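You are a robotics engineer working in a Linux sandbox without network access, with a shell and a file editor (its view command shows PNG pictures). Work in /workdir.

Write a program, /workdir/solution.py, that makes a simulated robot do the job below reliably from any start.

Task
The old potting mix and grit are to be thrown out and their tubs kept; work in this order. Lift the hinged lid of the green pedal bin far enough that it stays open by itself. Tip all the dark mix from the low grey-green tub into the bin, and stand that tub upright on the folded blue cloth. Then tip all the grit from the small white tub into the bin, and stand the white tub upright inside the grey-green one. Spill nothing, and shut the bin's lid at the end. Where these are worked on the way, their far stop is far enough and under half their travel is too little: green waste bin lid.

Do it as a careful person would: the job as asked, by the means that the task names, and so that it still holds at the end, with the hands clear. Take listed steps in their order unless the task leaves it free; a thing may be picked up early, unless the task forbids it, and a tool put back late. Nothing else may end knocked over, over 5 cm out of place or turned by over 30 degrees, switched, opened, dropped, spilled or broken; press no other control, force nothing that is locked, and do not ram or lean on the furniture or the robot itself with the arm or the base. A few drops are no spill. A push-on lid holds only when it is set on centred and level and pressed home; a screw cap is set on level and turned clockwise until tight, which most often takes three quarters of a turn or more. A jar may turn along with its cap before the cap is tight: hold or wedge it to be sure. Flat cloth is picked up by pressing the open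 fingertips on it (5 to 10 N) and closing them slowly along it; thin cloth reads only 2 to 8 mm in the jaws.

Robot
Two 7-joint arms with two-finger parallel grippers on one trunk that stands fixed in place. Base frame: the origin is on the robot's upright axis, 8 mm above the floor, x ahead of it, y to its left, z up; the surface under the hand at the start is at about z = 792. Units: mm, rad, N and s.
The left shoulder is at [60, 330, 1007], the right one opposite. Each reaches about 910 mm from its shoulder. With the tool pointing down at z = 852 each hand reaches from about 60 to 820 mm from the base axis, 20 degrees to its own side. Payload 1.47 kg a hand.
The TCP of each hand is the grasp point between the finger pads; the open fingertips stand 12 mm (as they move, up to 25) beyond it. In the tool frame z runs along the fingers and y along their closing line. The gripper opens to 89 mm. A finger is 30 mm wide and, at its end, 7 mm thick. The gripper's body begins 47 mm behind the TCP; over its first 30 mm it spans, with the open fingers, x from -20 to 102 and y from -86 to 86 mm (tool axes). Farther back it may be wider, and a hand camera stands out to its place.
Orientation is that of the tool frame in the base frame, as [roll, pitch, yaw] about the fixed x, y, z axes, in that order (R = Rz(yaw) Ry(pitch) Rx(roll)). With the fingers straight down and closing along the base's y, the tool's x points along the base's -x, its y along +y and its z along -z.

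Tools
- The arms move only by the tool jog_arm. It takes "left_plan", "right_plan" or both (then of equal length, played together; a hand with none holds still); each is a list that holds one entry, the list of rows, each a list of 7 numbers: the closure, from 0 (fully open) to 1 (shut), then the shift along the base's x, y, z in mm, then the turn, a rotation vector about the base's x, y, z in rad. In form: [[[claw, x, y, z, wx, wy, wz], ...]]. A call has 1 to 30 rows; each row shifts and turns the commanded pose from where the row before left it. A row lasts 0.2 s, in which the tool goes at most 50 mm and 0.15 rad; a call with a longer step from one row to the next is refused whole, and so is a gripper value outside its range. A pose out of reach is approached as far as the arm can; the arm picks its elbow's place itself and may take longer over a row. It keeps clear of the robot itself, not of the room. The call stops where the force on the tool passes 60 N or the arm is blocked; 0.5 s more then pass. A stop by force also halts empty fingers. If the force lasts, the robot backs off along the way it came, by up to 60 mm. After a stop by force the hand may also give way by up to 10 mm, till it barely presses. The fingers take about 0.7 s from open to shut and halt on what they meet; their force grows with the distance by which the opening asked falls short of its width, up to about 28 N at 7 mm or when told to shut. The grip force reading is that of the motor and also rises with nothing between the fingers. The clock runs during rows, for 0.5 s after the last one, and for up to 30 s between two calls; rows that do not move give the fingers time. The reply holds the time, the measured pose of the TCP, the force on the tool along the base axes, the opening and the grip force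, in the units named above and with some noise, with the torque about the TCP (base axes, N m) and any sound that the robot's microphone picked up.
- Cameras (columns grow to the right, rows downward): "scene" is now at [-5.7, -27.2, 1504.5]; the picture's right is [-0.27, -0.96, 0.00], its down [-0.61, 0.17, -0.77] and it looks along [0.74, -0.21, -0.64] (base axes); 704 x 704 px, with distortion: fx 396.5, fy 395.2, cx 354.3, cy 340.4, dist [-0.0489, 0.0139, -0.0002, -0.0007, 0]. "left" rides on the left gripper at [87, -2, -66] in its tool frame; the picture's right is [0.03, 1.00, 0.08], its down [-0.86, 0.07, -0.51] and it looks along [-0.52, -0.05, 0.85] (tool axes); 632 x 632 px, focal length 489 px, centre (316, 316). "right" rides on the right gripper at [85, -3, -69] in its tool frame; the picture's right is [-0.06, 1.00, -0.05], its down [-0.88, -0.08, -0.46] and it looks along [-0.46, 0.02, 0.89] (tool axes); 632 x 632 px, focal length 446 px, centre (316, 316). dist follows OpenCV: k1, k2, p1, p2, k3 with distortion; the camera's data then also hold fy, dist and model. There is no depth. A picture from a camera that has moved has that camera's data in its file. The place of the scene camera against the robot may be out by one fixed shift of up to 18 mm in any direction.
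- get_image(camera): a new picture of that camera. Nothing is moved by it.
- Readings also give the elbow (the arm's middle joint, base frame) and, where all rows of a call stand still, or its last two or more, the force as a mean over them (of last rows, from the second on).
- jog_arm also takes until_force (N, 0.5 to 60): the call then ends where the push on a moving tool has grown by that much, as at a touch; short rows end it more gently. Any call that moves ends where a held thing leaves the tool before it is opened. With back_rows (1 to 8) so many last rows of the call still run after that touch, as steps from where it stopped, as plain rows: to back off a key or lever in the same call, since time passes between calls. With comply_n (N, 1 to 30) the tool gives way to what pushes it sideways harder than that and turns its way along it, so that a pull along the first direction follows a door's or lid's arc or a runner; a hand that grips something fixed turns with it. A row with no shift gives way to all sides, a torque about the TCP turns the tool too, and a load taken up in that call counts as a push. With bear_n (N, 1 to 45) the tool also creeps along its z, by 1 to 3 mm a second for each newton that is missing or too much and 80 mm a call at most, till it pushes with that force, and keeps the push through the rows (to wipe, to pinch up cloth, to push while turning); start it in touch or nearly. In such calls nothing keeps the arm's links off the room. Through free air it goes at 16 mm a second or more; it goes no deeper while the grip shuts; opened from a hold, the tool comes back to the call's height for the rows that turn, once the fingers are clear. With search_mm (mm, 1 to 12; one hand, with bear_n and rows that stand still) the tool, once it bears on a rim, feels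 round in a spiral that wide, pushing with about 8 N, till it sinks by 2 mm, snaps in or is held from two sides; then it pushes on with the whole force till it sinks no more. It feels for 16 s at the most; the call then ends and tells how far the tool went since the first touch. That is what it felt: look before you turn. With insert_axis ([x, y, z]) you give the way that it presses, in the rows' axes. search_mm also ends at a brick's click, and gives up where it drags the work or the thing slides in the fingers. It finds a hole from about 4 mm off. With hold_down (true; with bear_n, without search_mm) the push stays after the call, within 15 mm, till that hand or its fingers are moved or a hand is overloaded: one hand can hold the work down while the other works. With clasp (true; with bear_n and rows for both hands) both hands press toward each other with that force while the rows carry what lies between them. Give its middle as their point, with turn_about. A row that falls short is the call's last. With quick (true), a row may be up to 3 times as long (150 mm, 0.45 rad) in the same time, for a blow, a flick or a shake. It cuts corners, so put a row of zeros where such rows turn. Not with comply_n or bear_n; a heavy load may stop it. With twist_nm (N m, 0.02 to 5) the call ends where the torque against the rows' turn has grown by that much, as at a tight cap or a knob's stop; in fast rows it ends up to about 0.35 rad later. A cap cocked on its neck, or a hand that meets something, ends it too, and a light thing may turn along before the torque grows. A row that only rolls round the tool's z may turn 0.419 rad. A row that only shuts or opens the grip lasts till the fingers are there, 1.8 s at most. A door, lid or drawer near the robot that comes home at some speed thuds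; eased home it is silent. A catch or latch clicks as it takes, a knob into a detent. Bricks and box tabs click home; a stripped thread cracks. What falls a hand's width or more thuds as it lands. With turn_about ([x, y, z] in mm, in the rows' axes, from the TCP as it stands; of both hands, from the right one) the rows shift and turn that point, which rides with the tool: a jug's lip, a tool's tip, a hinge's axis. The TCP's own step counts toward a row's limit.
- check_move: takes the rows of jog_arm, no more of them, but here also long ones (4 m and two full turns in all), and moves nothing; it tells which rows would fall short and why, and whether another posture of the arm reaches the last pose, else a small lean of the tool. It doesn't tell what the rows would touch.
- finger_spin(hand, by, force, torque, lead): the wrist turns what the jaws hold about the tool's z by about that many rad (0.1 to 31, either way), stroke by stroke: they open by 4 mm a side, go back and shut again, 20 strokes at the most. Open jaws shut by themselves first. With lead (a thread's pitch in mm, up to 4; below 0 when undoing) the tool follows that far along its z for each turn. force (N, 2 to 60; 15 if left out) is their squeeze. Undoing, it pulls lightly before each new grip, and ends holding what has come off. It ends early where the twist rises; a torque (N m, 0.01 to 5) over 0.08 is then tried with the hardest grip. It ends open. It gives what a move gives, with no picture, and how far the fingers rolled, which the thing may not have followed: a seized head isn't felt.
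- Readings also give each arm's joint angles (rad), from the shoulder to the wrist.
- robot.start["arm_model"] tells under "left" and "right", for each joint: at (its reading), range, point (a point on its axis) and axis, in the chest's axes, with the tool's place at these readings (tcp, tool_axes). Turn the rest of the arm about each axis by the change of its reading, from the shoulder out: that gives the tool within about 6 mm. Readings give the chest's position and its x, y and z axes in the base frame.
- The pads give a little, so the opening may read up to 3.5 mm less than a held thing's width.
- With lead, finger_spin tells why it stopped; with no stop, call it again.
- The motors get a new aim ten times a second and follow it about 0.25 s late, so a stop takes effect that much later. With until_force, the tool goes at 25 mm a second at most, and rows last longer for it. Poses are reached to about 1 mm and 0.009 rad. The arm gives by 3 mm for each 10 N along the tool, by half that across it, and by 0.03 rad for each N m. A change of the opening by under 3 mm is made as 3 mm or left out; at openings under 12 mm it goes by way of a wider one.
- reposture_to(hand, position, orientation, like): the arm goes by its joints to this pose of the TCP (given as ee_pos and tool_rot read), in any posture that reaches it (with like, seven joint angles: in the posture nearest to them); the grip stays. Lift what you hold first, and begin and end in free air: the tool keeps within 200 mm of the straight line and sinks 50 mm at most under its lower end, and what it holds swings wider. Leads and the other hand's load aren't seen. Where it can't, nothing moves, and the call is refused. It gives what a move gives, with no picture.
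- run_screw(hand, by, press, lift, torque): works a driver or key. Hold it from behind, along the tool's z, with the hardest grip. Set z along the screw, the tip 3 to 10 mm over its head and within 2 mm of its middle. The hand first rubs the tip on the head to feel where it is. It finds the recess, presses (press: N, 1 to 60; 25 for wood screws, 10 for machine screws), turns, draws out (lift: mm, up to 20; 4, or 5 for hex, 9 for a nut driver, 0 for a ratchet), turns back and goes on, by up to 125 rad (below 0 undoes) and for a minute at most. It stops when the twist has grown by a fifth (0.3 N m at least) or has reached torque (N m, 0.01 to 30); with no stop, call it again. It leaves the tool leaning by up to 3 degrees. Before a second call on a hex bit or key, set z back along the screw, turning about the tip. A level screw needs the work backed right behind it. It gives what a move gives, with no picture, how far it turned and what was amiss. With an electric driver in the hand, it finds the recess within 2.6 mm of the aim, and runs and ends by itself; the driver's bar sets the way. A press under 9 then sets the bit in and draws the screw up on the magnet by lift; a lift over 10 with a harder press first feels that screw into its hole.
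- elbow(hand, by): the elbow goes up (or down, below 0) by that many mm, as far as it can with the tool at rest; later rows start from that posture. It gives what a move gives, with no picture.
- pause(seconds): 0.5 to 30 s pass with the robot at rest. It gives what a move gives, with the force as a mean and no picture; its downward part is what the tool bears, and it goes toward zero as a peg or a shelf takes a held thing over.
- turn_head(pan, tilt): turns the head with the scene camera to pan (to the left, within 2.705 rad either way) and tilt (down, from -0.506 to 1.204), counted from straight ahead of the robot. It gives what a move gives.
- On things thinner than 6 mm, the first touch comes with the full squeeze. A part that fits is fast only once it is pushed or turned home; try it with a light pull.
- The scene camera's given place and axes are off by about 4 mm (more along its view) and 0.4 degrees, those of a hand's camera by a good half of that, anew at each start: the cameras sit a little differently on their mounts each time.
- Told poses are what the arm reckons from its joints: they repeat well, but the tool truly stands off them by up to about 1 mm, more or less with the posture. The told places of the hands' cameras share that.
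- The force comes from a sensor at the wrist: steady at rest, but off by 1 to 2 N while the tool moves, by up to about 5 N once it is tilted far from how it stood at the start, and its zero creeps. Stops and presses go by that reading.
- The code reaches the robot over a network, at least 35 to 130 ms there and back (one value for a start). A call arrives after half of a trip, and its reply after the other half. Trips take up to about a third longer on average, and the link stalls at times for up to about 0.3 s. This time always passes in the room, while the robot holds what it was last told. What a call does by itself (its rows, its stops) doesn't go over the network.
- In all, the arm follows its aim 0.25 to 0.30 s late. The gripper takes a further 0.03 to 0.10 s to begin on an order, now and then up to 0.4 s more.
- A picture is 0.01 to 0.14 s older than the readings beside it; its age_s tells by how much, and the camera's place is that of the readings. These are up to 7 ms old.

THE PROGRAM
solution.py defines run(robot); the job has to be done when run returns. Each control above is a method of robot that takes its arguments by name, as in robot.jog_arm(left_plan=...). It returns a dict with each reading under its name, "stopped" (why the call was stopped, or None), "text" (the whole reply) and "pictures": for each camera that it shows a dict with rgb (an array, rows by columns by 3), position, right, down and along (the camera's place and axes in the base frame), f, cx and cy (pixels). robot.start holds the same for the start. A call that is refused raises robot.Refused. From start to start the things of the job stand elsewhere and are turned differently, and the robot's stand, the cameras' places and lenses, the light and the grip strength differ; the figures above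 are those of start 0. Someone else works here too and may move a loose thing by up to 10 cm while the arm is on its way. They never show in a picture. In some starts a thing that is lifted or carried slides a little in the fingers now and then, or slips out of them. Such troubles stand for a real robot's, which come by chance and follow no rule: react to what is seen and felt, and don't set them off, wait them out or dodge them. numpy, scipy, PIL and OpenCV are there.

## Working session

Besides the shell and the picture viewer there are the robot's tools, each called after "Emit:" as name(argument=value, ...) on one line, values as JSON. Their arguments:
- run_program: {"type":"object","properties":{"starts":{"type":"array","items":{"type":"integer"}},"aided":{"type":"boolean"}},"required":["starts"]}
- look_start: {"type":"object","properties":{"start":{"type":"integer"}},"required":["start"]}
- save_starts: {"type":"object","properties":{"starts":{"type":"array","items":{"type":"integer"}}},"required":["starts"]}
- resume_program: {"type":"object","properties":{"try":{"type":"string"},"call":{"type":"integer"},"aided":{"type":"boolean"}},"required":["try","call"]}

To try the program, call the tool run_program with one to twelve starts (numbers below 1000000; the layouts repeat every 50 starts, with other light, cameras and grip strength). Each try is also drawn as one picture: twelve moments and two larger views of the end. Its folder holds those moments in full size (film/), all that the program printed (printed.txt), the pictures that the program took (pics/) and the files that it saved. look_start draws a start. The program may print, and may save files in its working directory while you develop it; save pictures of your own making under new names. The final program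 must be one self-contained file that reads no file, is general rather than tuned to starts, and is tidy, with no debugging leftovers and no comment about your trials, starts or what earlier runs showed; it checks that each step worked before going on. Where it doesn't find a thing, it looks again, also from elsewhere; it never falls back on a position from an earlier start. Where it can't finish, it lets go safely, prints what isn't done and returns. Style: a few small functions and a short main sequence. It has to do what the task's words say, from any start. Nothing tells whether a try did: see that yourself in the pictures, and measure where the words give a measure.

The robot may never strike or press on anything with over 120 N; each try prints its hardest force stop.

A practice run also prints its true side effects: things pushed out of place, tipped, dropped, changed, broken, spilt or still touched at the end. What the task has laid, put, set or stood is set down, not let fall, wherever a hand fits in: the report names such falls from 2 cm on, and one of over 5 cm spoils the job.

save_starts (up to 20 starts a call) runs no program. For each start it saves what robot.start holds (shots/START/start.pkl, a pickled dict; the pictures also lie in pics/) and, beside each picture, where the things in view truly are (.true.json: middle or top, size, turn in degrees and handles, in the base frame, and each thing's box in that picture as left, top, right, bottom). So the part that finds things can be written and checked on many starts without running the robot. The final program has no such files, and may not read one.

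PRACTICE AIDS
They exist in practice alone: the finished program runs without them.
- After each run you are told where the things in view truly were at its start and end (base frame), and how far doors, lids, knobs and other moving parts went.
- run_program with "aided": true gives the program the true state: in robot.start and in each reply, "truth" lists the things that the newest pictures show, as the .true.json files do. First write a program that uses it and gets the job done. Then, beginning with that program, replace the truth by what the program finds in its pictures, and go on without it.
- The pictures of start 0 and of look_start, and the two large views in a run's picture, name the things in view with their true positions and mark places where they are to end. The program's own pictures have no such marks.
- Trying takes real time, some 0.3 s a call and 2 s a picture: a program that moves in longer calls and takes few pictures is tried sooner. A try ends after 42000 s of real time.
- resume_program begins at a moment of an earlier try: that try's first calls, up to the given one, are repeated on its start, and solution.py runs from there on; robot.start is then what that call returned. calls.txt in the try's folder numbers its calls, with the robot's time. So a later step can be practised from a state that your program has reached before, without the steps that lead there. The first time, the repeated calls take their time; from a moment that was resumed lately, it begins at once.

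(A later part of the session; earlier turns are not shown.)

Emit:
run_program(starts=[150,202,253,305,357,409,462,515,570,626,683,736])

```text
start 150: the program ran to its end; ended at 377 s after 225 calls; force stops 0; side effects: none; picture: runs/023_start150/film.png
truly, at the start (base frame, mm): green waste bin lid middle [562.0, -27.0, 1155.0], turned to -0.0 degrees (shut 0.0, open 94.0); tub of potting mix middle [581.0, -433.0, 823.0], turned 144.0 degrees; green waste bin middle [563.0, -27.0, 964.0], turned -85.0 degrees; folded cleaning cloth middle [309.0, -513.0, 801.0]; tub of grit middle [452.0, 229.0, 829.0], turned -49.0 degrees; soil tub top [581.0, -433.0, 796.0], turned 144.0 degrees
truly, at the end (base frame, mm): green waste bin lid middle [567.0, -35.0, 1155.0], turned to -0.0 degrees (shut 0.0, open 94.0); tub of potting mix middle [315.0, -514.0, 836.0], turned 153.0 degrees; green waste bin middle [568.0, -35.0, 964.0], turned -83.0 degrees; folded cleaning cloth middle [309.0, -513.0, 799.0]; tub of grit middle [313.0, -517.0, 847.0], turned 175.0 degrees; soil tub top [315.0, -515.0, 809.0], turned 153.0 degrees
truly, parts that move: green waste bin lid turns from 0 (shut) to 94 (open) degrees: -0 at the start, -0 to 94 on the way, -0 at the end; green waste bin pedal turns from 0 (shut) to 6 (open) degrees: -0 at the start, -0 to -0 on the way, -0 at the end
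Done.

start 202: the program ran to its end; ended at 302 s after 188 calls; force stops 0; side effects: none; picture: runs/023_start202/film.png
truly, at the start (base frame, mm): green waste bin lid middle [567.0, 0.0, 1164.0], turned to -0.0 degrees (shut 0.0, open 94.0); tub of potting mix middle [619.0, -343.0, 832.0], turned -150.0 degrees; green waste bin middle [568.0, 0.0, 973.0], turned -83.0 degrees; folded cleaning cloth middle [368.0, -422.0, 810.0]; tub of grit middle [461.0, 279.0, 838.0], turned 44.0 degrees; soil tub top [619.0, -343.0, 805.0], turned -150.0 degrees
truly, at the end (base frame, mm): green waste bin lid middle [568.0, -1.0, 1164.0], turned to -0.0 degrees (shut 0.0, open 94.0); tub of potting mix middle [384.0, -412.0, 846.0], turned -146.0 degrees; green waste bin middle [569.0, -1.0, 973.0], turned -83.0 degrees; folded cleaning cloth middle [368.0, -422.0, 809.0]; tub of grit middle [387.0, -415.0, 856.0], turned -61.0 degrees; soil tub top [385.0, -412.0, 818.0], turned -146.0 degrees
truly, parts that move: green waste bin lid turns from 0 (shut) to 94 (open) degrees: -0 at the start, -0 to 94 on the way, -0 at the end; green waste bin pedal turns from 0 (shut) to 6 (open) degrees: -0 at the start, -0 to -0 on the way, -0 at the end
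Done.

start 253: the program ran to its end; ended at 371 s after 225 calls; force stops 0; side effects: none; picture: runs/023_start253/film.png
truly, at the start (base frame, mm): green waste bin lid middle [599.0, 18.0, 1157.0], turned to -0.0 degrees (shut 0.0, open 94.0); tub of potting mix middle [687.0, -245.0, 825.0], turned -83.0 degrees; green waste bin middle [600.0, 18.0, 966.0], turned -81.0 degrees; folded cleaning cloth middle [502.0, -456.0, 803.0]; tub of grit middle [406.0, 260.0, 831.0], turned 172.0 degrees; soil tub top [687.0, -245.0, 798.0], turned -83.0 degrees
truly, at the end (base frame, mm): green waste bin lid middle [600.0, 17.0, 1157.0], turned to -0.0 degrees (shut 0.0, open 94.0); tub of potting mix middle [513.0, -456.0, 838.0], turned -118.0 degrees; green waste bin middle [601.0, 18.0, 966.0], turned -81.0 degrees; folded cleaning cloth middle [502.0, -456.0, 802.0]; tub of grit middle [517.0, -460.0, 849.0], turned 126.0 degrees; soil tub top [513.0, -456.0, 811.0], turned -118.0 degrees
truly, parts that move: green waste bin lid turns from 0 (shut) to 94 (open) degrees: -0 at the start, -0 to 94 on the way, -0 at the end; green waste bin pedal turns from 0 (shut) to 6 (open) degrees: -0 at the start, -0 to -0 on the way, -0 at the end
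Done.

start 305: the program ran to its end; ended at 317 s after 187 calls; force stops 0; side effects: none; picture: runs/023_start305/film.png
truly, at the start (base frame, mm): green waste bin lid middle [595.0, -49.0, 1155.0], turned to -0.0 degrees (shut 0.0, open 94.0); tub of potting mix middle [697.0, -482.0, 823.0], turned -163.0 degrees; green waste bin middle [596.0, -49.0, 964.0], turned -77.0 degrees; folded cleaning cloth middle [399.0, -498.0, 801.0]; tub of grit middle [627.0, 209.0, 829.0], turned -36.0 degrees; soil tub top [697.0, -482.0, 796.0], turned -163.0 degrees
truly, at the end (base frame, mm): green waste bin lid middle [596.0, -50.0, 1155.0], turned to -0.0 degrees (shut 0.0, open 94.0); tub of potting mix middle [404.0, -499.0, 837.0], turned -162.0 degrees; green waste bin middle [597.0, -50.0, 964.0], turned -77.0 degrees; folded cleaning cloth middle [399.0, -498.0, 800.0]; tub of grit middle [406.0, -506.0, 847.0], turned -133.0 degrees; soil tub top [404.0, -499.0, 810.0], turned -162.0 degrees
truly, parts that move: green waste bin lid turns from 0 (shut) to 94 (open) degrees: -0 at the start, -0 to 94 on the way, -0 at the end; green waste bin pedal turns from 0 (shut) to 6 (open) degrees: -0 at the start, -0 to -0 on the way, -0 at the end
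Done.

start 357: the program ran to its end; ended at 384 s after 224 calls; force stops 0; side effects: none; picture: runs/023_start357/film.png
truly, at the start (base frame, mm): green waste bin lid middle [636.0, 69.0, 1158.0], turned to -0.0 degrees (shut 0.0, open 94.0); tub of potting mix middle [734.0, -252.0, 826.0], turned 34.0 degrees; green waste bin middle [637.0, 69.0, 967.0], turned -83.0 degrees; folded cleaning cloth middle [476.0, -349.0, 804.0]; tub of grit middle [438.0, 198.0, 833.0], turned -32.0 degrees; soil tub top [734.0, -252.0, 799.0], turned 34.0 degrees
truly, at the end (base frame, mm): green waste bin lid middle [637.0, 69.0, 1158.0], turned to -0.0 degrees (shut 0.0, open 94.0); tub of potting mix middle [488.0, -348.0, 841.0], turned 17.0 degrees; green waste bin middle [638.0, 69.0, 967.0], turned -84.0 degrees; folded cleaning cloth middle [476.0, -348.0, 803.0]; tub of grit middle [486.0, -350.0, 851.0], turned -69.0 degrees; soil tub top [489.0, -348.0, 814.0], turned 17.0 degrees
truly, parts that move: green waste bin lid turns from 0 (shut) to 94 (open) degrees: -0 at the start, -0 to 94 on the way, -0 at the end; green waste bin pedal turns from 0 (shut) to 6 (open) degrees: -0 at the start, -0 to -0 on the way, -0 at the end
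Done.

start 409: the program ran to its end; ended at 347 s after 206 calls; force stops 0; side effects: none; picture: runs/023_start409/film.png
truly, at the start (base frame, mm): green waste bin lid middle [607.0, 44.0, 1157.0], turned to -0.0 degrees (shut 0.0, open 94.0); tub of potting mix middle [747.0, -282.0, 825.0], turned -130.0 degrees; green waste bin middle [608.0, 44.0, 966.0], turned -90.0 degrees; folded cleaning cloth middle [485.0, -437.0, 803.0]; tub of grit middle [462.0, 334.0, 831.0], turned 125.0 degrees; soil tub top [747.0, -282.0, 798.0], turned -130.0 degrees
truly, at the end (base frame, mm): green waste bin lid middle [608.0, 44.0, 1157.0], turned to -0.0 degrees (shut 0.0, open 94.0); tub of potting mix middle [498.0, -441.0, 840.0], turned -154.0 degrees; green waste bin middle [609.0, 44.0, 966.0], turned -90.0 degrees; folded cleaning cloth middle [485.0, -436.0, 802.0]; tub of grit middle [503.0, -443.0, 851.0], turned 69.0 degrees; soil tub top [499.0, -441.0, 813.0], turned -154.0 degrees
truly, parts that move: green waste bin lid turns from 0 (shut) to 94 (open) degrees: -0 at the start, -0 to 94 on the way, -0 at the end; green waste bin pedal turns from 0 (shut) to 6 (open) degrees: -0 at the start, -0 to -0 on the way, -0 at the end
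Done.

start 462: the program ran to its end; ended at 301 s after 187 calls; force stops 0; side effects: none; picture: runs/023_start462/film.png
truly, at the start (base frame, mm): green waste bin lid middle [626.0, -64.0, 1170.0], turned to -0.0 degrees (shut 0.0, open 94.0); tub of potting mix middle [695.0, -323.0, 838.0], turned 143.0 degrees; green waste bin middle [627.0, -64.0, 979.0], turned -97.0 degrees; folded cleaning cloth middle [446.0, -518.0, 816.0]; tub of grit middle [530.0, 197.0, 845.0], turned 94.0 degrees; soil tub top [695.0, -323.0, 811.0], turned 143.0 degrees
truly, at the end (base frame, mm): green waste bin lid middle [626.0, -64.0, 1170.0], turned to -0.0 degrees (shut 0.0, open 94.0); tub of potting mix middle [456.0, -516.0, 853.0], turned 110.0 degrees; green waste bin middle [627.0, -64.0, 979.0], turned -97.0 degrees; folded cleaning cloth middle [446.0, -517.0, 815.0]; tub of grit middle [461.0, -519.0, 863.0], turned 29.0 degrees; soil tub top [457.0, -516.0, 826.0], turned 110.0 degrees
truly, parts that move: green waste bin lid turns from 0 (shut) to 94 (open) degrees: -0 at the start, -0 to 94 on the way, -0 at the end; green waste bin pedal turns from 0 (shut) to 6 (open) degrees: -0 at the start, -0 to -0 on the way, -0 at the end
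Done.

start 515: the program ran to its end; ended at 370 s after 228 calls; force stops 0; side effects: none; picture: runs/023_start515/film.png
truly, at the start (base frame, mm): green waste bin lid middle [622.0, 41.0, 1154.0], turned to -0.0 degrees (shut 0.0, open 94.0); tub of potting mix middle [754.0, -311.0, 822.0], turned 92.0 degrees; green waste bin middle [623.0, 41.0, 963.0], turned -71.0 degrees; folded cleaning cloth middle [514.0, -427.0, 800.0]; tub of grit middle [404.0, 475.0, 828.0], turned -31.0 degrees; soil tub top [754.0, -311.0, 795.0], turned 92.0 degrees
truly, at the end (base frame, mm): green waste bin lid middle [622.0, 40.0, 1154.0], turned to -0.0 degrees (shut 0.0, open 94.0); tub of potting mix middle [526.0, -422.0, 836.0], turned 69.0 degrees; green waste bin middle [623.0, 40.0, 963.0], turned -71.0 degrees; folded cleaning cloth middle [514.0, -426.0, 799.0]; tub of grit middle [535.0, -427.0, 846.0], turned -80.0 degrees; soil tub top [527.0, -422.0, 809.0], turned 69.0 degrees
truly, parts that move: green waste bin lid turns from 0 (shut) to 94 (open) degrees: -0 at the start, -0 to 94 on the way, -0 at the end; green waste bin pedal turns from 0 (shut) to 6 (open) degrees: -0 at the start, -0 to -0 on the way, -0 at the end
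Trouble: the white tub is no longer where it was seen
Done.

start 570: the program ran to its end; ended at 379 s after 225 calls; force stops 0; side effects: none; picture: runs/023_start570/film.png
truly, at the start (base frame, mm): green waste bin lid middle [572.0, -61.0, 1156.0], turned to -0.0 degrees (shut 0.0, open 94.0); tub of potting mix middle [696.0, -264.0, 824.0], turned -174.0 degrees; green waste bin middle [573.0, -61.0, 965.0], turned -65.0 degrees; folded cleaning cloth middle [532.0, -494.0, 802.0]; tub of grit middle [382.0, 350.0, 830.0], turned -173.0 degrees; soil tub top [696.0, -264.0, 797.0], turned -174.0 degrees
truly, at the end (base frame, mm): green waste bin lid middle [574.0, -62.0, 1156.0], turned to -0.0 degrees (shut 0.0, open 94.0); tub of potting mix middle [548.0, -494.0, 837.0], turned 152.0 degrees; green waste bin middle [574.0, -62.0, 965.0], turned -65.0 degrees; folded cleaning cloth middle [532.0, -493.0, 801.0]; tub of grit middle [556.0, -498.0, 848.0], turned 140.0 degrees; soil tub top [548.0, -494.0, 810.0], turned 152.0 degrees
truly, parts that move: green waste bin lid turns from 0 (shut) to 94 (open) degrees: -0 at the start, -0 to 94 on the way, -0 at the end; green waste bin pedal turns from 0 (shut) to 6 (open) degrees: -0 at the start, -0 to -0 on the way, -0 at the end
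Done.

start 626: the program ran to its end; ended at 413 s after 244 calls; force stops 0; side effects: none; picture: runs/023_start626/film.png
truly, at the start (base frame, mm): green waste bin lid middle [623.0, 110.0, 1157.0], turned to -0.0 degrees (shut 0.0, open 94.0); tub of potting mix middle [822.0, -254.0, 825.0], turned 127.0 degrees; green waste bin middle [624.0, 110.0, 966.0], turned -94.0 degrees; folded cleaning cloth middle [526.0, -188.0, 803.0]; tub of grit middle [399.0, 434.0, 832.0], turned 161.0 degrees
truly, at the end (base frame, mm): green waste bin lid middle [624.0, 113.0, 1157.0], turned to -0.0 degrees (shut 0.0, open 94.0); tub of potting mix middle [525.0, -188.0, 839.0], turned 132.0 degrees; green waste bin middle [625.0, 112.0, 966.0], turned -94.0 degrees; folded cleaning cloth middle [527.0, -188.0, 802.0]; tub of grit middle [532.0, -192.0, 849.0], turned 119.0 degrees; soil tub top [525.0, -188.0, 812.0], turned 132.0 degrees
truly, parts that move: green waste bin lid turns from 0 (shut) to 94 (open) degrees: -0 at the start, -0 to 94 on the way, -0 at the end; green waste bin pedal turns from 0 (shut) to 6 (open) degrees: -0 at the start, -0 to -0 on the way, -0 at the end
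Done.

start 683: the program ran to its end; ended at 373 s after 226 calls; force stops 0; side effects: none; picture: runs/023_start683/film.png
truly, at the start (base frame, mm): green waste bin lid middle [567.0, 47.0, 1165.0], turned to -0.0 degrees (shut 0.0, open 94.0); tub of potting mix middle [691.0, -271.0, 833.0], turned 95.0 degrees; green waste bin middle [568.0, 47.0, 974.0], turned -78.0 degrees; folded cleaning cloth middle [350.0, -399.0, 811.0]; tub of grit middle [477.0, 270.0, 839.0], turned -74.0 degrees; soil tub top [691.0, -271.0, 805.0], turned 95.0 degrees
truly, at the end (base frame, mm): green waste bin lid middle [567.0, 46.0, 1165.0], turned to -0.0 degrees (shut 0.0, open 94.0); tub of potting mix middle [354.0, -393.0, 846.0], turned 106.0 degrees; green waste bin middle [568.0, 47.0, 974.0], turned -78.0 degrees; folded cleaning cloth middle [350.0, -398.0, 809.0]; tub of grit middle [353.0, -396.0, 857.0], turned 153.0 degrees; soil tub top [354.0, -394.0, 819.0], turned 106.0 degrees
truly, parts that move: green waste bin lid turns from 0 (shut) to 94 (open) degrees: -0 at the start, -0 to 94 on the way, -0 at the end; green waste bin pedal turns from 0 (shut) to 6 (open) degrees: -0 at the start, -0 to -0 on the way, -0 at the end
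Done.

start 736: the program ran to its end; ended at 311 s after 186 calls; force stops 0; side effects: none; picture: runs/023_start736/film.png
truly, at the start (base frame, mm): green waste bin lid middle [574.0, 77.0, 1153.0], turned to -0.0 degrees (shut 0.0, open 94.0); tub of potting mix middle [652.0, -234.0, 821.0], turned -167.0 degrees; green waste bin middle [575.0, 77.0, 963.0], turned -108.0 degrees; folded cleaning cloth middle [414.0, -313.0, 800.0]; tub of grit middle [504.0, 508.0, 828.0], turned -40.0 degrees; soil tub top [652.0, -234.0, 794.0], turned -167.0 degrees
truly, at the end (base frame, mm): green waste bin lid middle [574.0, 77.0, 1153.0], turned to -0.0 degrees (shut 0.0, open 94.0); tub of potting mix middle [415.0, -309.0, 835.0], turned -156.0 degrees; green waste bin middle [575.0, 77.0, 963.0], turned -108.0 degrees; folded cleaning cloth middle [414.0, -312.0, 798.0]; tub of grit middle [418.0, -312.0, 846.0], turned -173.0 degrees; soil tub top [415.0, -309.0, 808.0], turned -156.0 degrees
truly, parts that move: green waste bin lid turns from 0 (shut) to 94 (open) degrees: -0 at the start, -0 to 94 on the way, -0 at the end; green waste bin pedal turns from 0 (shut) to 6 (open) degrees: -0 at the start, -0 to -0 on the way, -0 at the end
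Done.
```

Emit:
run_program(starts=[38,39,40,41,42,43,44,45,46,47,48,49])

```text
start 38: the program ran to its end; ended at 387 s after 226 calls; force stops 0; side effects: none; picture: runs/024_start38/film.png
truly, at the start (base frame, mm): green waste bin lid middle [579.0, 44.0, 1165.0], turned to -0.0 degrees (shut 0.0, open 94.0); tub of potting mix middle [609.0, -214.0, 833.0], turned 26.0 degrees; green waste bin middle [580.0, 44.0, 974.0], turned -77.0 degrees; folded cleaning cloth middle [406.0, -388.0, 811.0]; tub of grit middle [540.0, 442.0, 839.0], turned 76.0 degrees; soil tub top [609.0, -214.0, 806.0], turned 26.0 degrees
truly, at the end (base frame, mm): green waste bin lid middle [579.0, 43.0, 1165.0], turned to -0.0 degrees (shut 0.0, open 94.0); tub of potting mix middle [412.0, -382.0, 846.0], turned 19.0 degrees; green waste bin middle [580.0, 44.0, 974.0], turned -77.0 degrees; folded cleaning cloth middle [407.0, -388.0, 809.0]; tub of grit middle [418.0, -384.0, 857.0], turned -50.0 degrees; soil tub top [412.0, -383.0, 819.0], turned 19.0 degrees
truly, parts that move: green waste bin lid turns from 0 (shut) to 94 (open) degrees: -0 at the start, -0 to 94 on the way, -0 at the end; green waste bin pedal turns from 0 (shut) to 6 (open) degrees: -0 at the start, -0 to -0 on the way, -0 at the end
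Done.

start 39: the program ran to its end; ended at 380 s after 224 calls; force stops 0; side effects: none; picture: runs/024_start39/film.png
truly, at the start (base frame, mm): green waste bin lid middle [641.0, 92.0, 1161.0], turned to -0.0 degrees (shut 0.0, open 94.0); tub of potting mix middle [745.0, -161.0, 829.0], turned -139.0 degrees; green waste bin middle [642.0, 91.0, 970.0], turned -96.0 degrees; folded cleaning cloth middle [466.0, -278.0, 807.0]; tub of grit middle [464.0, 454.0, 835.0], turned 135.0 degrees; soil tub top [745.0, -161.0, 801.0], turned -139.0 degrees
truly, at the end (base frame, mm): green waste bin lid middle [647.0, 95.0, 1161.0], turned to -0.0 degrees (shut 0.0, open 94.0); tub of potting mix middle [465.0, -282.0, 842.0], turned -138.0 degrees; green waste bin middle [648.0, 95.0, 970.0], turned -95.0 degrees; folded cleaning cloth middle [466.0, -277.0, 805.0]; tub of grit middle [468.0, -286.0, 852.0], turned 53.0 degrees; soil tub top [465.0, -282.0, 814.0], turned -138.0 degrees
truly, parts that move: green waste bin lid turns from 0 (shut) to 94 (open) degrees: -0 at the start, -0 to 94 on the way, -0 at the end; green waste bin pedal turns from 0 (shut) to 6 (open) degrees: -0 at the start, -0 to -0 on the way, -0 at the end
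Done.

start 40: the program ran to its end; ended at 414 s after 246 calls; force stops 0; side effects: none; picture: runs/024_start40/film.png
truly, at the start (base frame, mm): green waste bin lid middle [624.0, 94.0, 1172.0], turned to -0.0 degrees (shut 0.0, open 94.0); tub of potting mix middle [829.0, -248.0, 840.0], turned -141.0 degrees; green waste bin middle [625.0, 94.0, 981.0], turned -105.0 degrees; folded cleaning cloth middle [510.0, -281.0, 818.0]; tub of grit middle [392.0, 518.0, 846.0], turned -19.0 degrees
truly, at the end (base frame, mm): green waste bin lid middle [624.0, 96.0, 1172.0], turned to -0.0 degrees (shut 0.0, open 94.0); tub of potting mix middle [522.0, -269.0, 854.0], turned -154.0 degrees; green waste bin middle [625.0, 96.0, 981.0], turned -105.0 degrees; folded cleaning cloth middle [510.0, -280.0, 817.0]; tub of grit middle [526.0, -273.0, 865.0], turned -94.0 degrees; soil tub top [523.0, -269.0, 827.0], turned -154.0 degrees
truly, parts that move: green waste bin lid turns from 0 (shut) to 94 (open) degrees: -0 at the start, -0 to 94 on the way, -0 at the end; green waste bin pedal turns from 0 (shut) to 6 (open) degrees: -0 at the start, -0 to -0 on the way, -0 at the end
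Done.

start 41: the program ran to its end; ended at 312 s after 188 calls; force stops 0; side effects: none; picture: runs/024_start41/film.png
truly, at the start (base frame, mm): green waste bin lid middle [632.0, 7.0, 1168.0], turned to -0.0 degrees (shut 0.0, open 94.0); tub of potting mix middle [654.0, -269.0, 836.0], turned -9.0 degrees; green waste bin middle [633.0, 7.0, 977.0], turned -81.0 degrees; folded cleaning cloth middle [461.0, -217.0, 814.0]; tub of grit middle [500.0, 220.0, 842.0], turned -19.0 degrees; soil tub top [654.0, -269.0, 808.0], turned -9.0 degrees
truly, at the end (base frame, mm): green waste bin lid middle [632.0, 7.0, 1168.0], turned to -0.0 degrees (shut 0.0, open 94.0); tub of potting mix middle [469.0, -209.0, 849.0], turned -6.0 degrees; green waste bin middle [633.0, 7.0, 977.0], turned -81.0 degrees; folded cleaning cloth middle [461.0, -216.0, 812.0]; tub of grit middle [473.0, -211.0, 860.0], turned -51.0 degrees; soil tub top [469.0, -209.0, 822.0], turned -6.0 degrees
truly, parts that move: green waste bin lid turns from 0 (shut) to 94 (open) degrees: -0 at the start, -0 to 94 on the way, -0 at the end; green waste bin pedal turns from 0 (shut) to 6 (open) degrees: -0 at the start, -0 to -0 on the way, -0 at the end
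Done.

start 42: the program ran to its end; ended at 303 s after 187 calls; force stops 0; side effects: none; picture: runs/024_start42/film.png
truly, at the start (base frame, mm): green waste bin lid middle [563.0, 26.0, 1167.0], turned to -0.0 degrees (shut 0.0, open 94.0); tub of potting mix middle [571.0, -345.0, 835.0], turned -44.0 degrees; green waste bin middle [564.0, 26.0, 977.0], turned -109.0 degrees; folded cleaning cloth middle [355.0, -467.0, 814.0]; tub of grit middle [400.0, 450.0, 842.0], turned 31.0 degrees; soil tub top [571.0, -345.0, 808.0], turned -44.0 degrees
truly, at the end (base frame, mm): green waste bin lid middle [564.0, 27.0, 1167.0], turned to -0.0 degrees (shut 0.0, open 94.0); tub of potting mix middle [359.0, -464.0, 850.0], turned -36.0 degrees; green waste bin middle [565.0, 27.0, 977.0], turned -110.0 degrees; folded cleaning cloth middle [355.0, -467.0, 812.0]; tub of grit middle [357.0, -469.0, 861.0], turned -104.0 degrees; soil tub top [360.0, -465.0, 823.0], turned -36.0 degrees
truly, parts that move: green waste bin lid turns from 0 (shut) to 94 (open) degrees: -0 at the start, -0 to 94 on the way, -0 at the end; green waste bin pedal turns from 0 (shut) to 6 (open) degrees: -0 at the start, -0 to -0 on the way, -0 at the end
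Done.

start 43: the program ran to its end; ended at 376 s after 224 calls; force stops 0; side effects: none; picture: runs/024_start43/film.png
truly, at the start (base frame, mm): green waste bin lid middle [597.0, 50.0, 1165.0], turned to -0.0 degrees (shut 0.0, open 94.0); tub of potting mix middle [659.0, -298.0, 833.0], turned -149.0 degrees; green waste bin middle [598.0, 50.0, 974.0], turned -106.0 degrees; folded cleaning cloth middle [433.0, -353.0, 811.0]; tub of grit middle [439.0, 429.0, 840.0], turned -162.0 degrees; soil tub top [659.0, -298.0, 806.0], turned -149.0 degrees
truly, at the end (base frame, mm): green waste bin lid middle [598.0, 51.0, 1165.0], turned to -0.0 degrees (shut 0.0, open 94.0); tub of potting mix middle [443.0, -351.0, 847.0], turned -137.0 degrees; green waste bin middle [599.0, 50.0, 974.0], turned -106.0 degrees; folded cleaning cloth middle [434.0, -353.0, 810.0]; tub of grit middle [445.0, -356.0, 857.0], turned 95.0 degrees; soil tub top [443.0, -351.0, 819.0], turned -137.0 degrees
truly, parts that move: green waste bin lid turns from 0 (shut) to 94 (open) degrees: -0 at the start, -0 to 94 on the way, -0 at the end; green waste bin pedal turns from 0 (shut) to 6 (open) degrees: -0 at the start, -0 to -0 on the way, -0 at the end
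Done.

start 44: the program ran to its end; ended at 458 s after 275 calls; force stops 0; side effects: none; picture: runs/024_start44/film.png
truly, at the start (base frame, mm): green waste bin lid middle [629.0, 66.0, 1169.0], turned to -0.0 degrees (shut 0.0, open 94.0); tub of potting mix middle [801.0, -285.0, 837.0], turned -52.0 degrees; green waste bin middle [630.0, 66.0, 978.0], turned -87.0 degrees; folded cleaning cloth middle [492.0, -302.0, 815.0]; tub of grit middle [403.0, 188.0, 843.0], turned -119.0 degrees
truly, at the end (base frame, mm): green waste bin lid middle [630.0, 67.0, 1169.0], turned to -0.0 degrees (shut 0.0, open 94.0); tub of potting mix middle [501.0, -305.0, 851.0], turned -57.0 degrees; green waste bin middle [631.0, 67.0, 978.0], turned -88.0 degrees; folded cleaning cloth middle [492.0, -301.0, 813.0]; tub of grit middle [500.0, -309.0, 861.0], turned -145.0 degrees; soil tub top [502.0, -305.0, 824.0], turned -57.0 degrees
truly, parts that move: green waste bin lid turns from 0 (shut) to 94 (open) degrees: -0 at the start, -0 to 94 on the way, -0 at the end; green waste bin pedal turns from 0 (shut) to 6 (open) degrees: -0 at the start, -0 to -0 on the way, -0 at the end
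Done.

start 45: the program ran to its end; ended at 404 s after 245 calls; force stops 0; side effects: none; picture: runs/024_start45/film.png
truly, at the start (base frame, mm): green waste bin lid middle [558.0, 7.0, 1166.0], turned to -0.0 degrees (shut 0.0, open 94.0); tub of potting mix middle [709.0, -364.0, 834.0], turned -19.0 degrees; green waste bin middle [559.0, 7.0, 975.0], turned -102.0 degrees; folded cleaning cloth middle [390.0, -337.0, 812.0]; tub of grit middle [504.0, 249.0, 840.0], turned 43.0 degrees; soil tub top [709.0, -364.0, 807.0], turned -19.0 degrees
truly, at the end (base frame, mm): green waste bin lid middle [559.0, 7.0, 1166.0], turned to -0.0 degrees (shut 0.0, open 94.0); tub of potting mix middle [396.0, -331.0, 847.0], turned 3.0 degrees; green waste bin middle [560.0, 7.0, 975.0], turned -101.0 degrees; folded cleaning cloth middle [390.0, -336.0, 810.0]; tub of grit middle [401.0, -336.0, 858.0], turned -53.0 degrees; soil tub top [397.0, -331.0, 820.0], turned 3.0 degrees
truly, parts that move: green waste bin lid turns from 0 (shut) to 94 (open) degrees: -0 at the start, -0 to 94 on the way, -0 at the end; green waste bin pedal turns from 0 (shut) to 6 (open) degrees: -0 at the start, -0 to -0 on the way, -0 at the end
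Done.

start 46: the program ran to its end; ended at 463 s after 269 calls; force stops 0; side effects: none; picture: runs/024_start46/film.png
truly, at the start (base frame, mm): green waste bin lid middle [618.0, 57.0, 1155.0], turned to -0.0 degrees (shut 0.0, open 94.0); tub of potting mix middle [768.0, -334.0, 823.0], turned 95.0 degrees; green waste bin middle [619.0, 57.0, 964.0], turned -91.0 degrees; folded cleaning cloth middle [487.0, -377.0, 801.0]; tub of grit middle [513.0, 236.0, 829.0], turned -133.0 degrees; soil tub top [768.0, -334.0, 795.0], turned 95.0 degrees
truly, at the end (base frame, mm): green waste bin lid middle [620.0, 59.0, 1155.0], turned to -0.0 degrees (shut 0.0, open 94.0); tub of potting mix middle [496.0, -383.0, 836.0], turned 78.0 degrees; green waste bin middle [621.0, 59.0, 964.0], turned -91.0 degrees; folded cleaning cloth middle [488.0, -376.0, 799.0]; tub of grit middle [499.0, -387.0, 846.0], turned 173.0 degrees; soil tub top [496.0, -383.0, 809.0], turned 78.0 degrees
truly, parts that move: green waste bin lid turns from 0 (shut) to 94 (open) degrees: -0 at the start, -0 to 94 on the way, -0 at the end; green waste bin pedal turns from 0 (shut) to 6 (open) degrees: -0 at the start, -0 to -0 on the way, -0 at the end
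Done.

start 47: the program ran to its end; ended at 377 s after 224 calls; force stops 0; side effects: none; picture: runs/024_start47/film.png
truly, at the start (base frame, mm): green waste bin lid middle [620.0, 74.0, 1159.0], turned to -0.0 degrees (shut 0.0, open 94.0); tub of potting mix middle [747.0, -180.0, 827.0], turned 77.0 degrees; green waste bin middle [621.0, 74.0, 969.0], turned -87.0 degrees; folded cleaning cloth middle [491.0, -382.0, 806.0]; tub of grit middle [435.0, 309.0, 834.0], turned -62.0 degrees; soil tub top [747.0, -180.0, 800.0], turned 77.0 degrees
truly, at the end (base frame, mm): green waste bin lid middle [622.0, 74.0, 1159.0], turned to -0.0 degrees (shut 0.0, open 94.0); tub of potting mix middle [495.0, -380.0, 841.0], turned 46.0 degrees; green waste bin middle [623.0, 74.0, 969.0], turned -88.0 degrees; folded cleaning cloth middle [492.0, -381.0, 804.0]; tub of grit middle [498.0, -387.0, 851.0], turned -123.0 degrees; soil tub top [495.0, -380.0, 814.0], turned 46.0 degrees
truly, parts that move: green waste bin lid turns from 0 (shut) to 94 (open) degrees: -0 at the start, -0 to 94 on the way, -0 at the end; green waste bin pedal turns from 0 (shut) to 6 (open) degrees: -0 at the start, -0 to -0 on the way, -0 at the end
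Done.

start 48: the program ran to its end; ended at 372 s after 225 calls; force stops 0; side effects: none; picture: runs/024_start48/film.png
truly, at the start (base frame, mm): green waste bin lid middle [584.0, -18.0, 1158.0], turned to -0.0 degrees (shut 0.0, open 94.0); tub of potting mix middle [675.0, -251.0, 826.0], turned 131.0 degrees; green waste bin middle [585.0, -18.0, 967.0], turned -78.0 degrees; folded cleaning cloth middle [457.0, -378.0, 804.0]; tub of grit middle [447.0, 413.0, 832.0], turned -34.0 degrees; soil tub top [675.0, -251.0, 799.0], turned 131.0 degrees
truly, at the end (base frame, mm): green waste bin lid middle [585.0, -21.0, 1158.0], turned to -0.0 degrees (shut 0.0, open 94.0); tub of potting mix middle [461.0, -370.0, 839.0], turned 123.0 degrees; green waste bin middle [586.0, -21.0, 967.0], turned -79.0 degrees; folded cleaning cloth middle [457.0, -377.0, 802.0]; tub of grit middle [463.0, -370.0, 849.0], turned -132.0 degrees; soil tub top [461.0, -370.0, 811.0], turned 123.0 degrees
truly, parts that move: green waste bin lid turns from 0 (shut) to 94 (open) degrees: -0 at the start, -0 to 94 on the way, -0 at the end; green waste bin pedal turns from 0 (shut) to 6 (open) degrees: -0 at the start, -0 to -0 on the way, -0 at the end
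Done.

start 49: the program ran to its end; ended at 342 s after 207 calls; force stops 0; side effects: none; picture: runs/024_start49/film.png
truly, at the start (base frame, mm): green waste bin lid middle [635.0, 82.0, 1156.0], turned to -0.0 degrees (shut 0.0, open 94.0); tub of potting mix middle [762.0, -200.0, 824.0], turned 172.0 degrees; green waste bin middle [636.0, 82.0, 965.0], turned -83.0 degrees; folded cleaning cloth middle [486.0, -238.0, 802.0]; tub of grit middle [538.0, 335.0, 830.0], turned 120.0 degrees; soil tub top [762.0, -200.0, 797.0], turned 172.0 degrees
truly, at the end (base frame, mm): green waste bin lid middle [635.0, 82.0, 1156.0], turned to -0.0 degrees (shut 0.0, open 94.0); tub of potting mix middle [499.0, -229.0, 839.0], turned 158.0 degrees; green waste bin middle [636.0, 82.0, 965.0], turned -83.0 degrees; folded cleaning cloth middle [486.0, -238.0, 801.0]; tub of grit middle [500.0, -235.0, 849.0], turned 86.0 degrees; soil tub top [499.0, -228.0, 812.0], turned 158.0 degrees
truly, parts that move: green waste bin lid turns from 0 (shut) to 94 (open) degrees: -0 at the start, -0 to 94 on the way, -0 at the end; green waste bin pedal turns from 0 (shut) to 6 (open) degrees: -0 at the start, -0 to -0 on the way, -0 at the end
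Done.
```

```bash
cd /workdir; md5sum solution.py; wc -l solution.py; ls -d runs/024* runs/023*; ls runs/024_start44; ls runs/024_start44/pics | grep png | tail -30; cat dev/sheet.py
```

```text
c417fee1c63b934b3dfeb0926595d794  solution.py
780 solution.py
runs/023_start150
runs/023_start202
runs/023_start253
runs/023_start305
runs/023_start357
runs/023_start409
runs/023_start462
runs/023_start515
runs/023_start570
runs/023_start626
runs/023_start683
runs/023_start736
runs/024_start38
runs/024_start39
runs/024_start40
runs/024_start41
runs/024_start42
runs/024_start43
runs/024_start44
runs/024_start45
runs/024_start46
runs/024_start47
runs/024_start48
runs/024_start49
calls.txt
film
film.png
pics
printed.txt
solution.py
165_right.png
168_right.png
171_right.png
174_right.png
180_left.png
185_right.png
191_left.png
197_right.png
202_left.png
208_right.png
213_left.png
217_left.png
219_left.png
228_right.png
231_right.png
249_left.png
254_right.png
257_right.png
260_right.png
265_right.png
267_right.png
283_right.png
286_right.png
289_right.png
293_left.png
294_right.png
302_right.png
304_right.png
313_left.png
314_right.png
import sys
from PIL import Image, ImageDraw
def sheet(files,out,cols=3,size=None,labels=None):
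    ims=[Image.open(f).convert('RGB') if isinstance(f,str) else Image.fromarray(f) for f in files]
    if size: ims=[i.resize((size,int(size*i.height/i.width)),Image.LANCZOS) for i in ims]
    w=max(i.width for i in ims);h=max(i.height for i in ims)
    S=Image.new('RGB',(w*cols,h*((len(ims)+cols-1)//cols)))
    for k,i in enumerate(ims):
        S.paste(i,(k%cols*w,k//cols*h))
        ImageDraw.Draw(S).text((k%cols*w+3,k//cols*h+3),str(labels[k]) if labels else (files[k][-40:] if isinstance(files[k],str) else str(k)),fill=(255,255,0))
    S.save(out)
if __name__=='__main__':
    sheet(sys.argv[4:],sys.argv[1],int(sys.argv[2]),int(sys.argv[3]))
```

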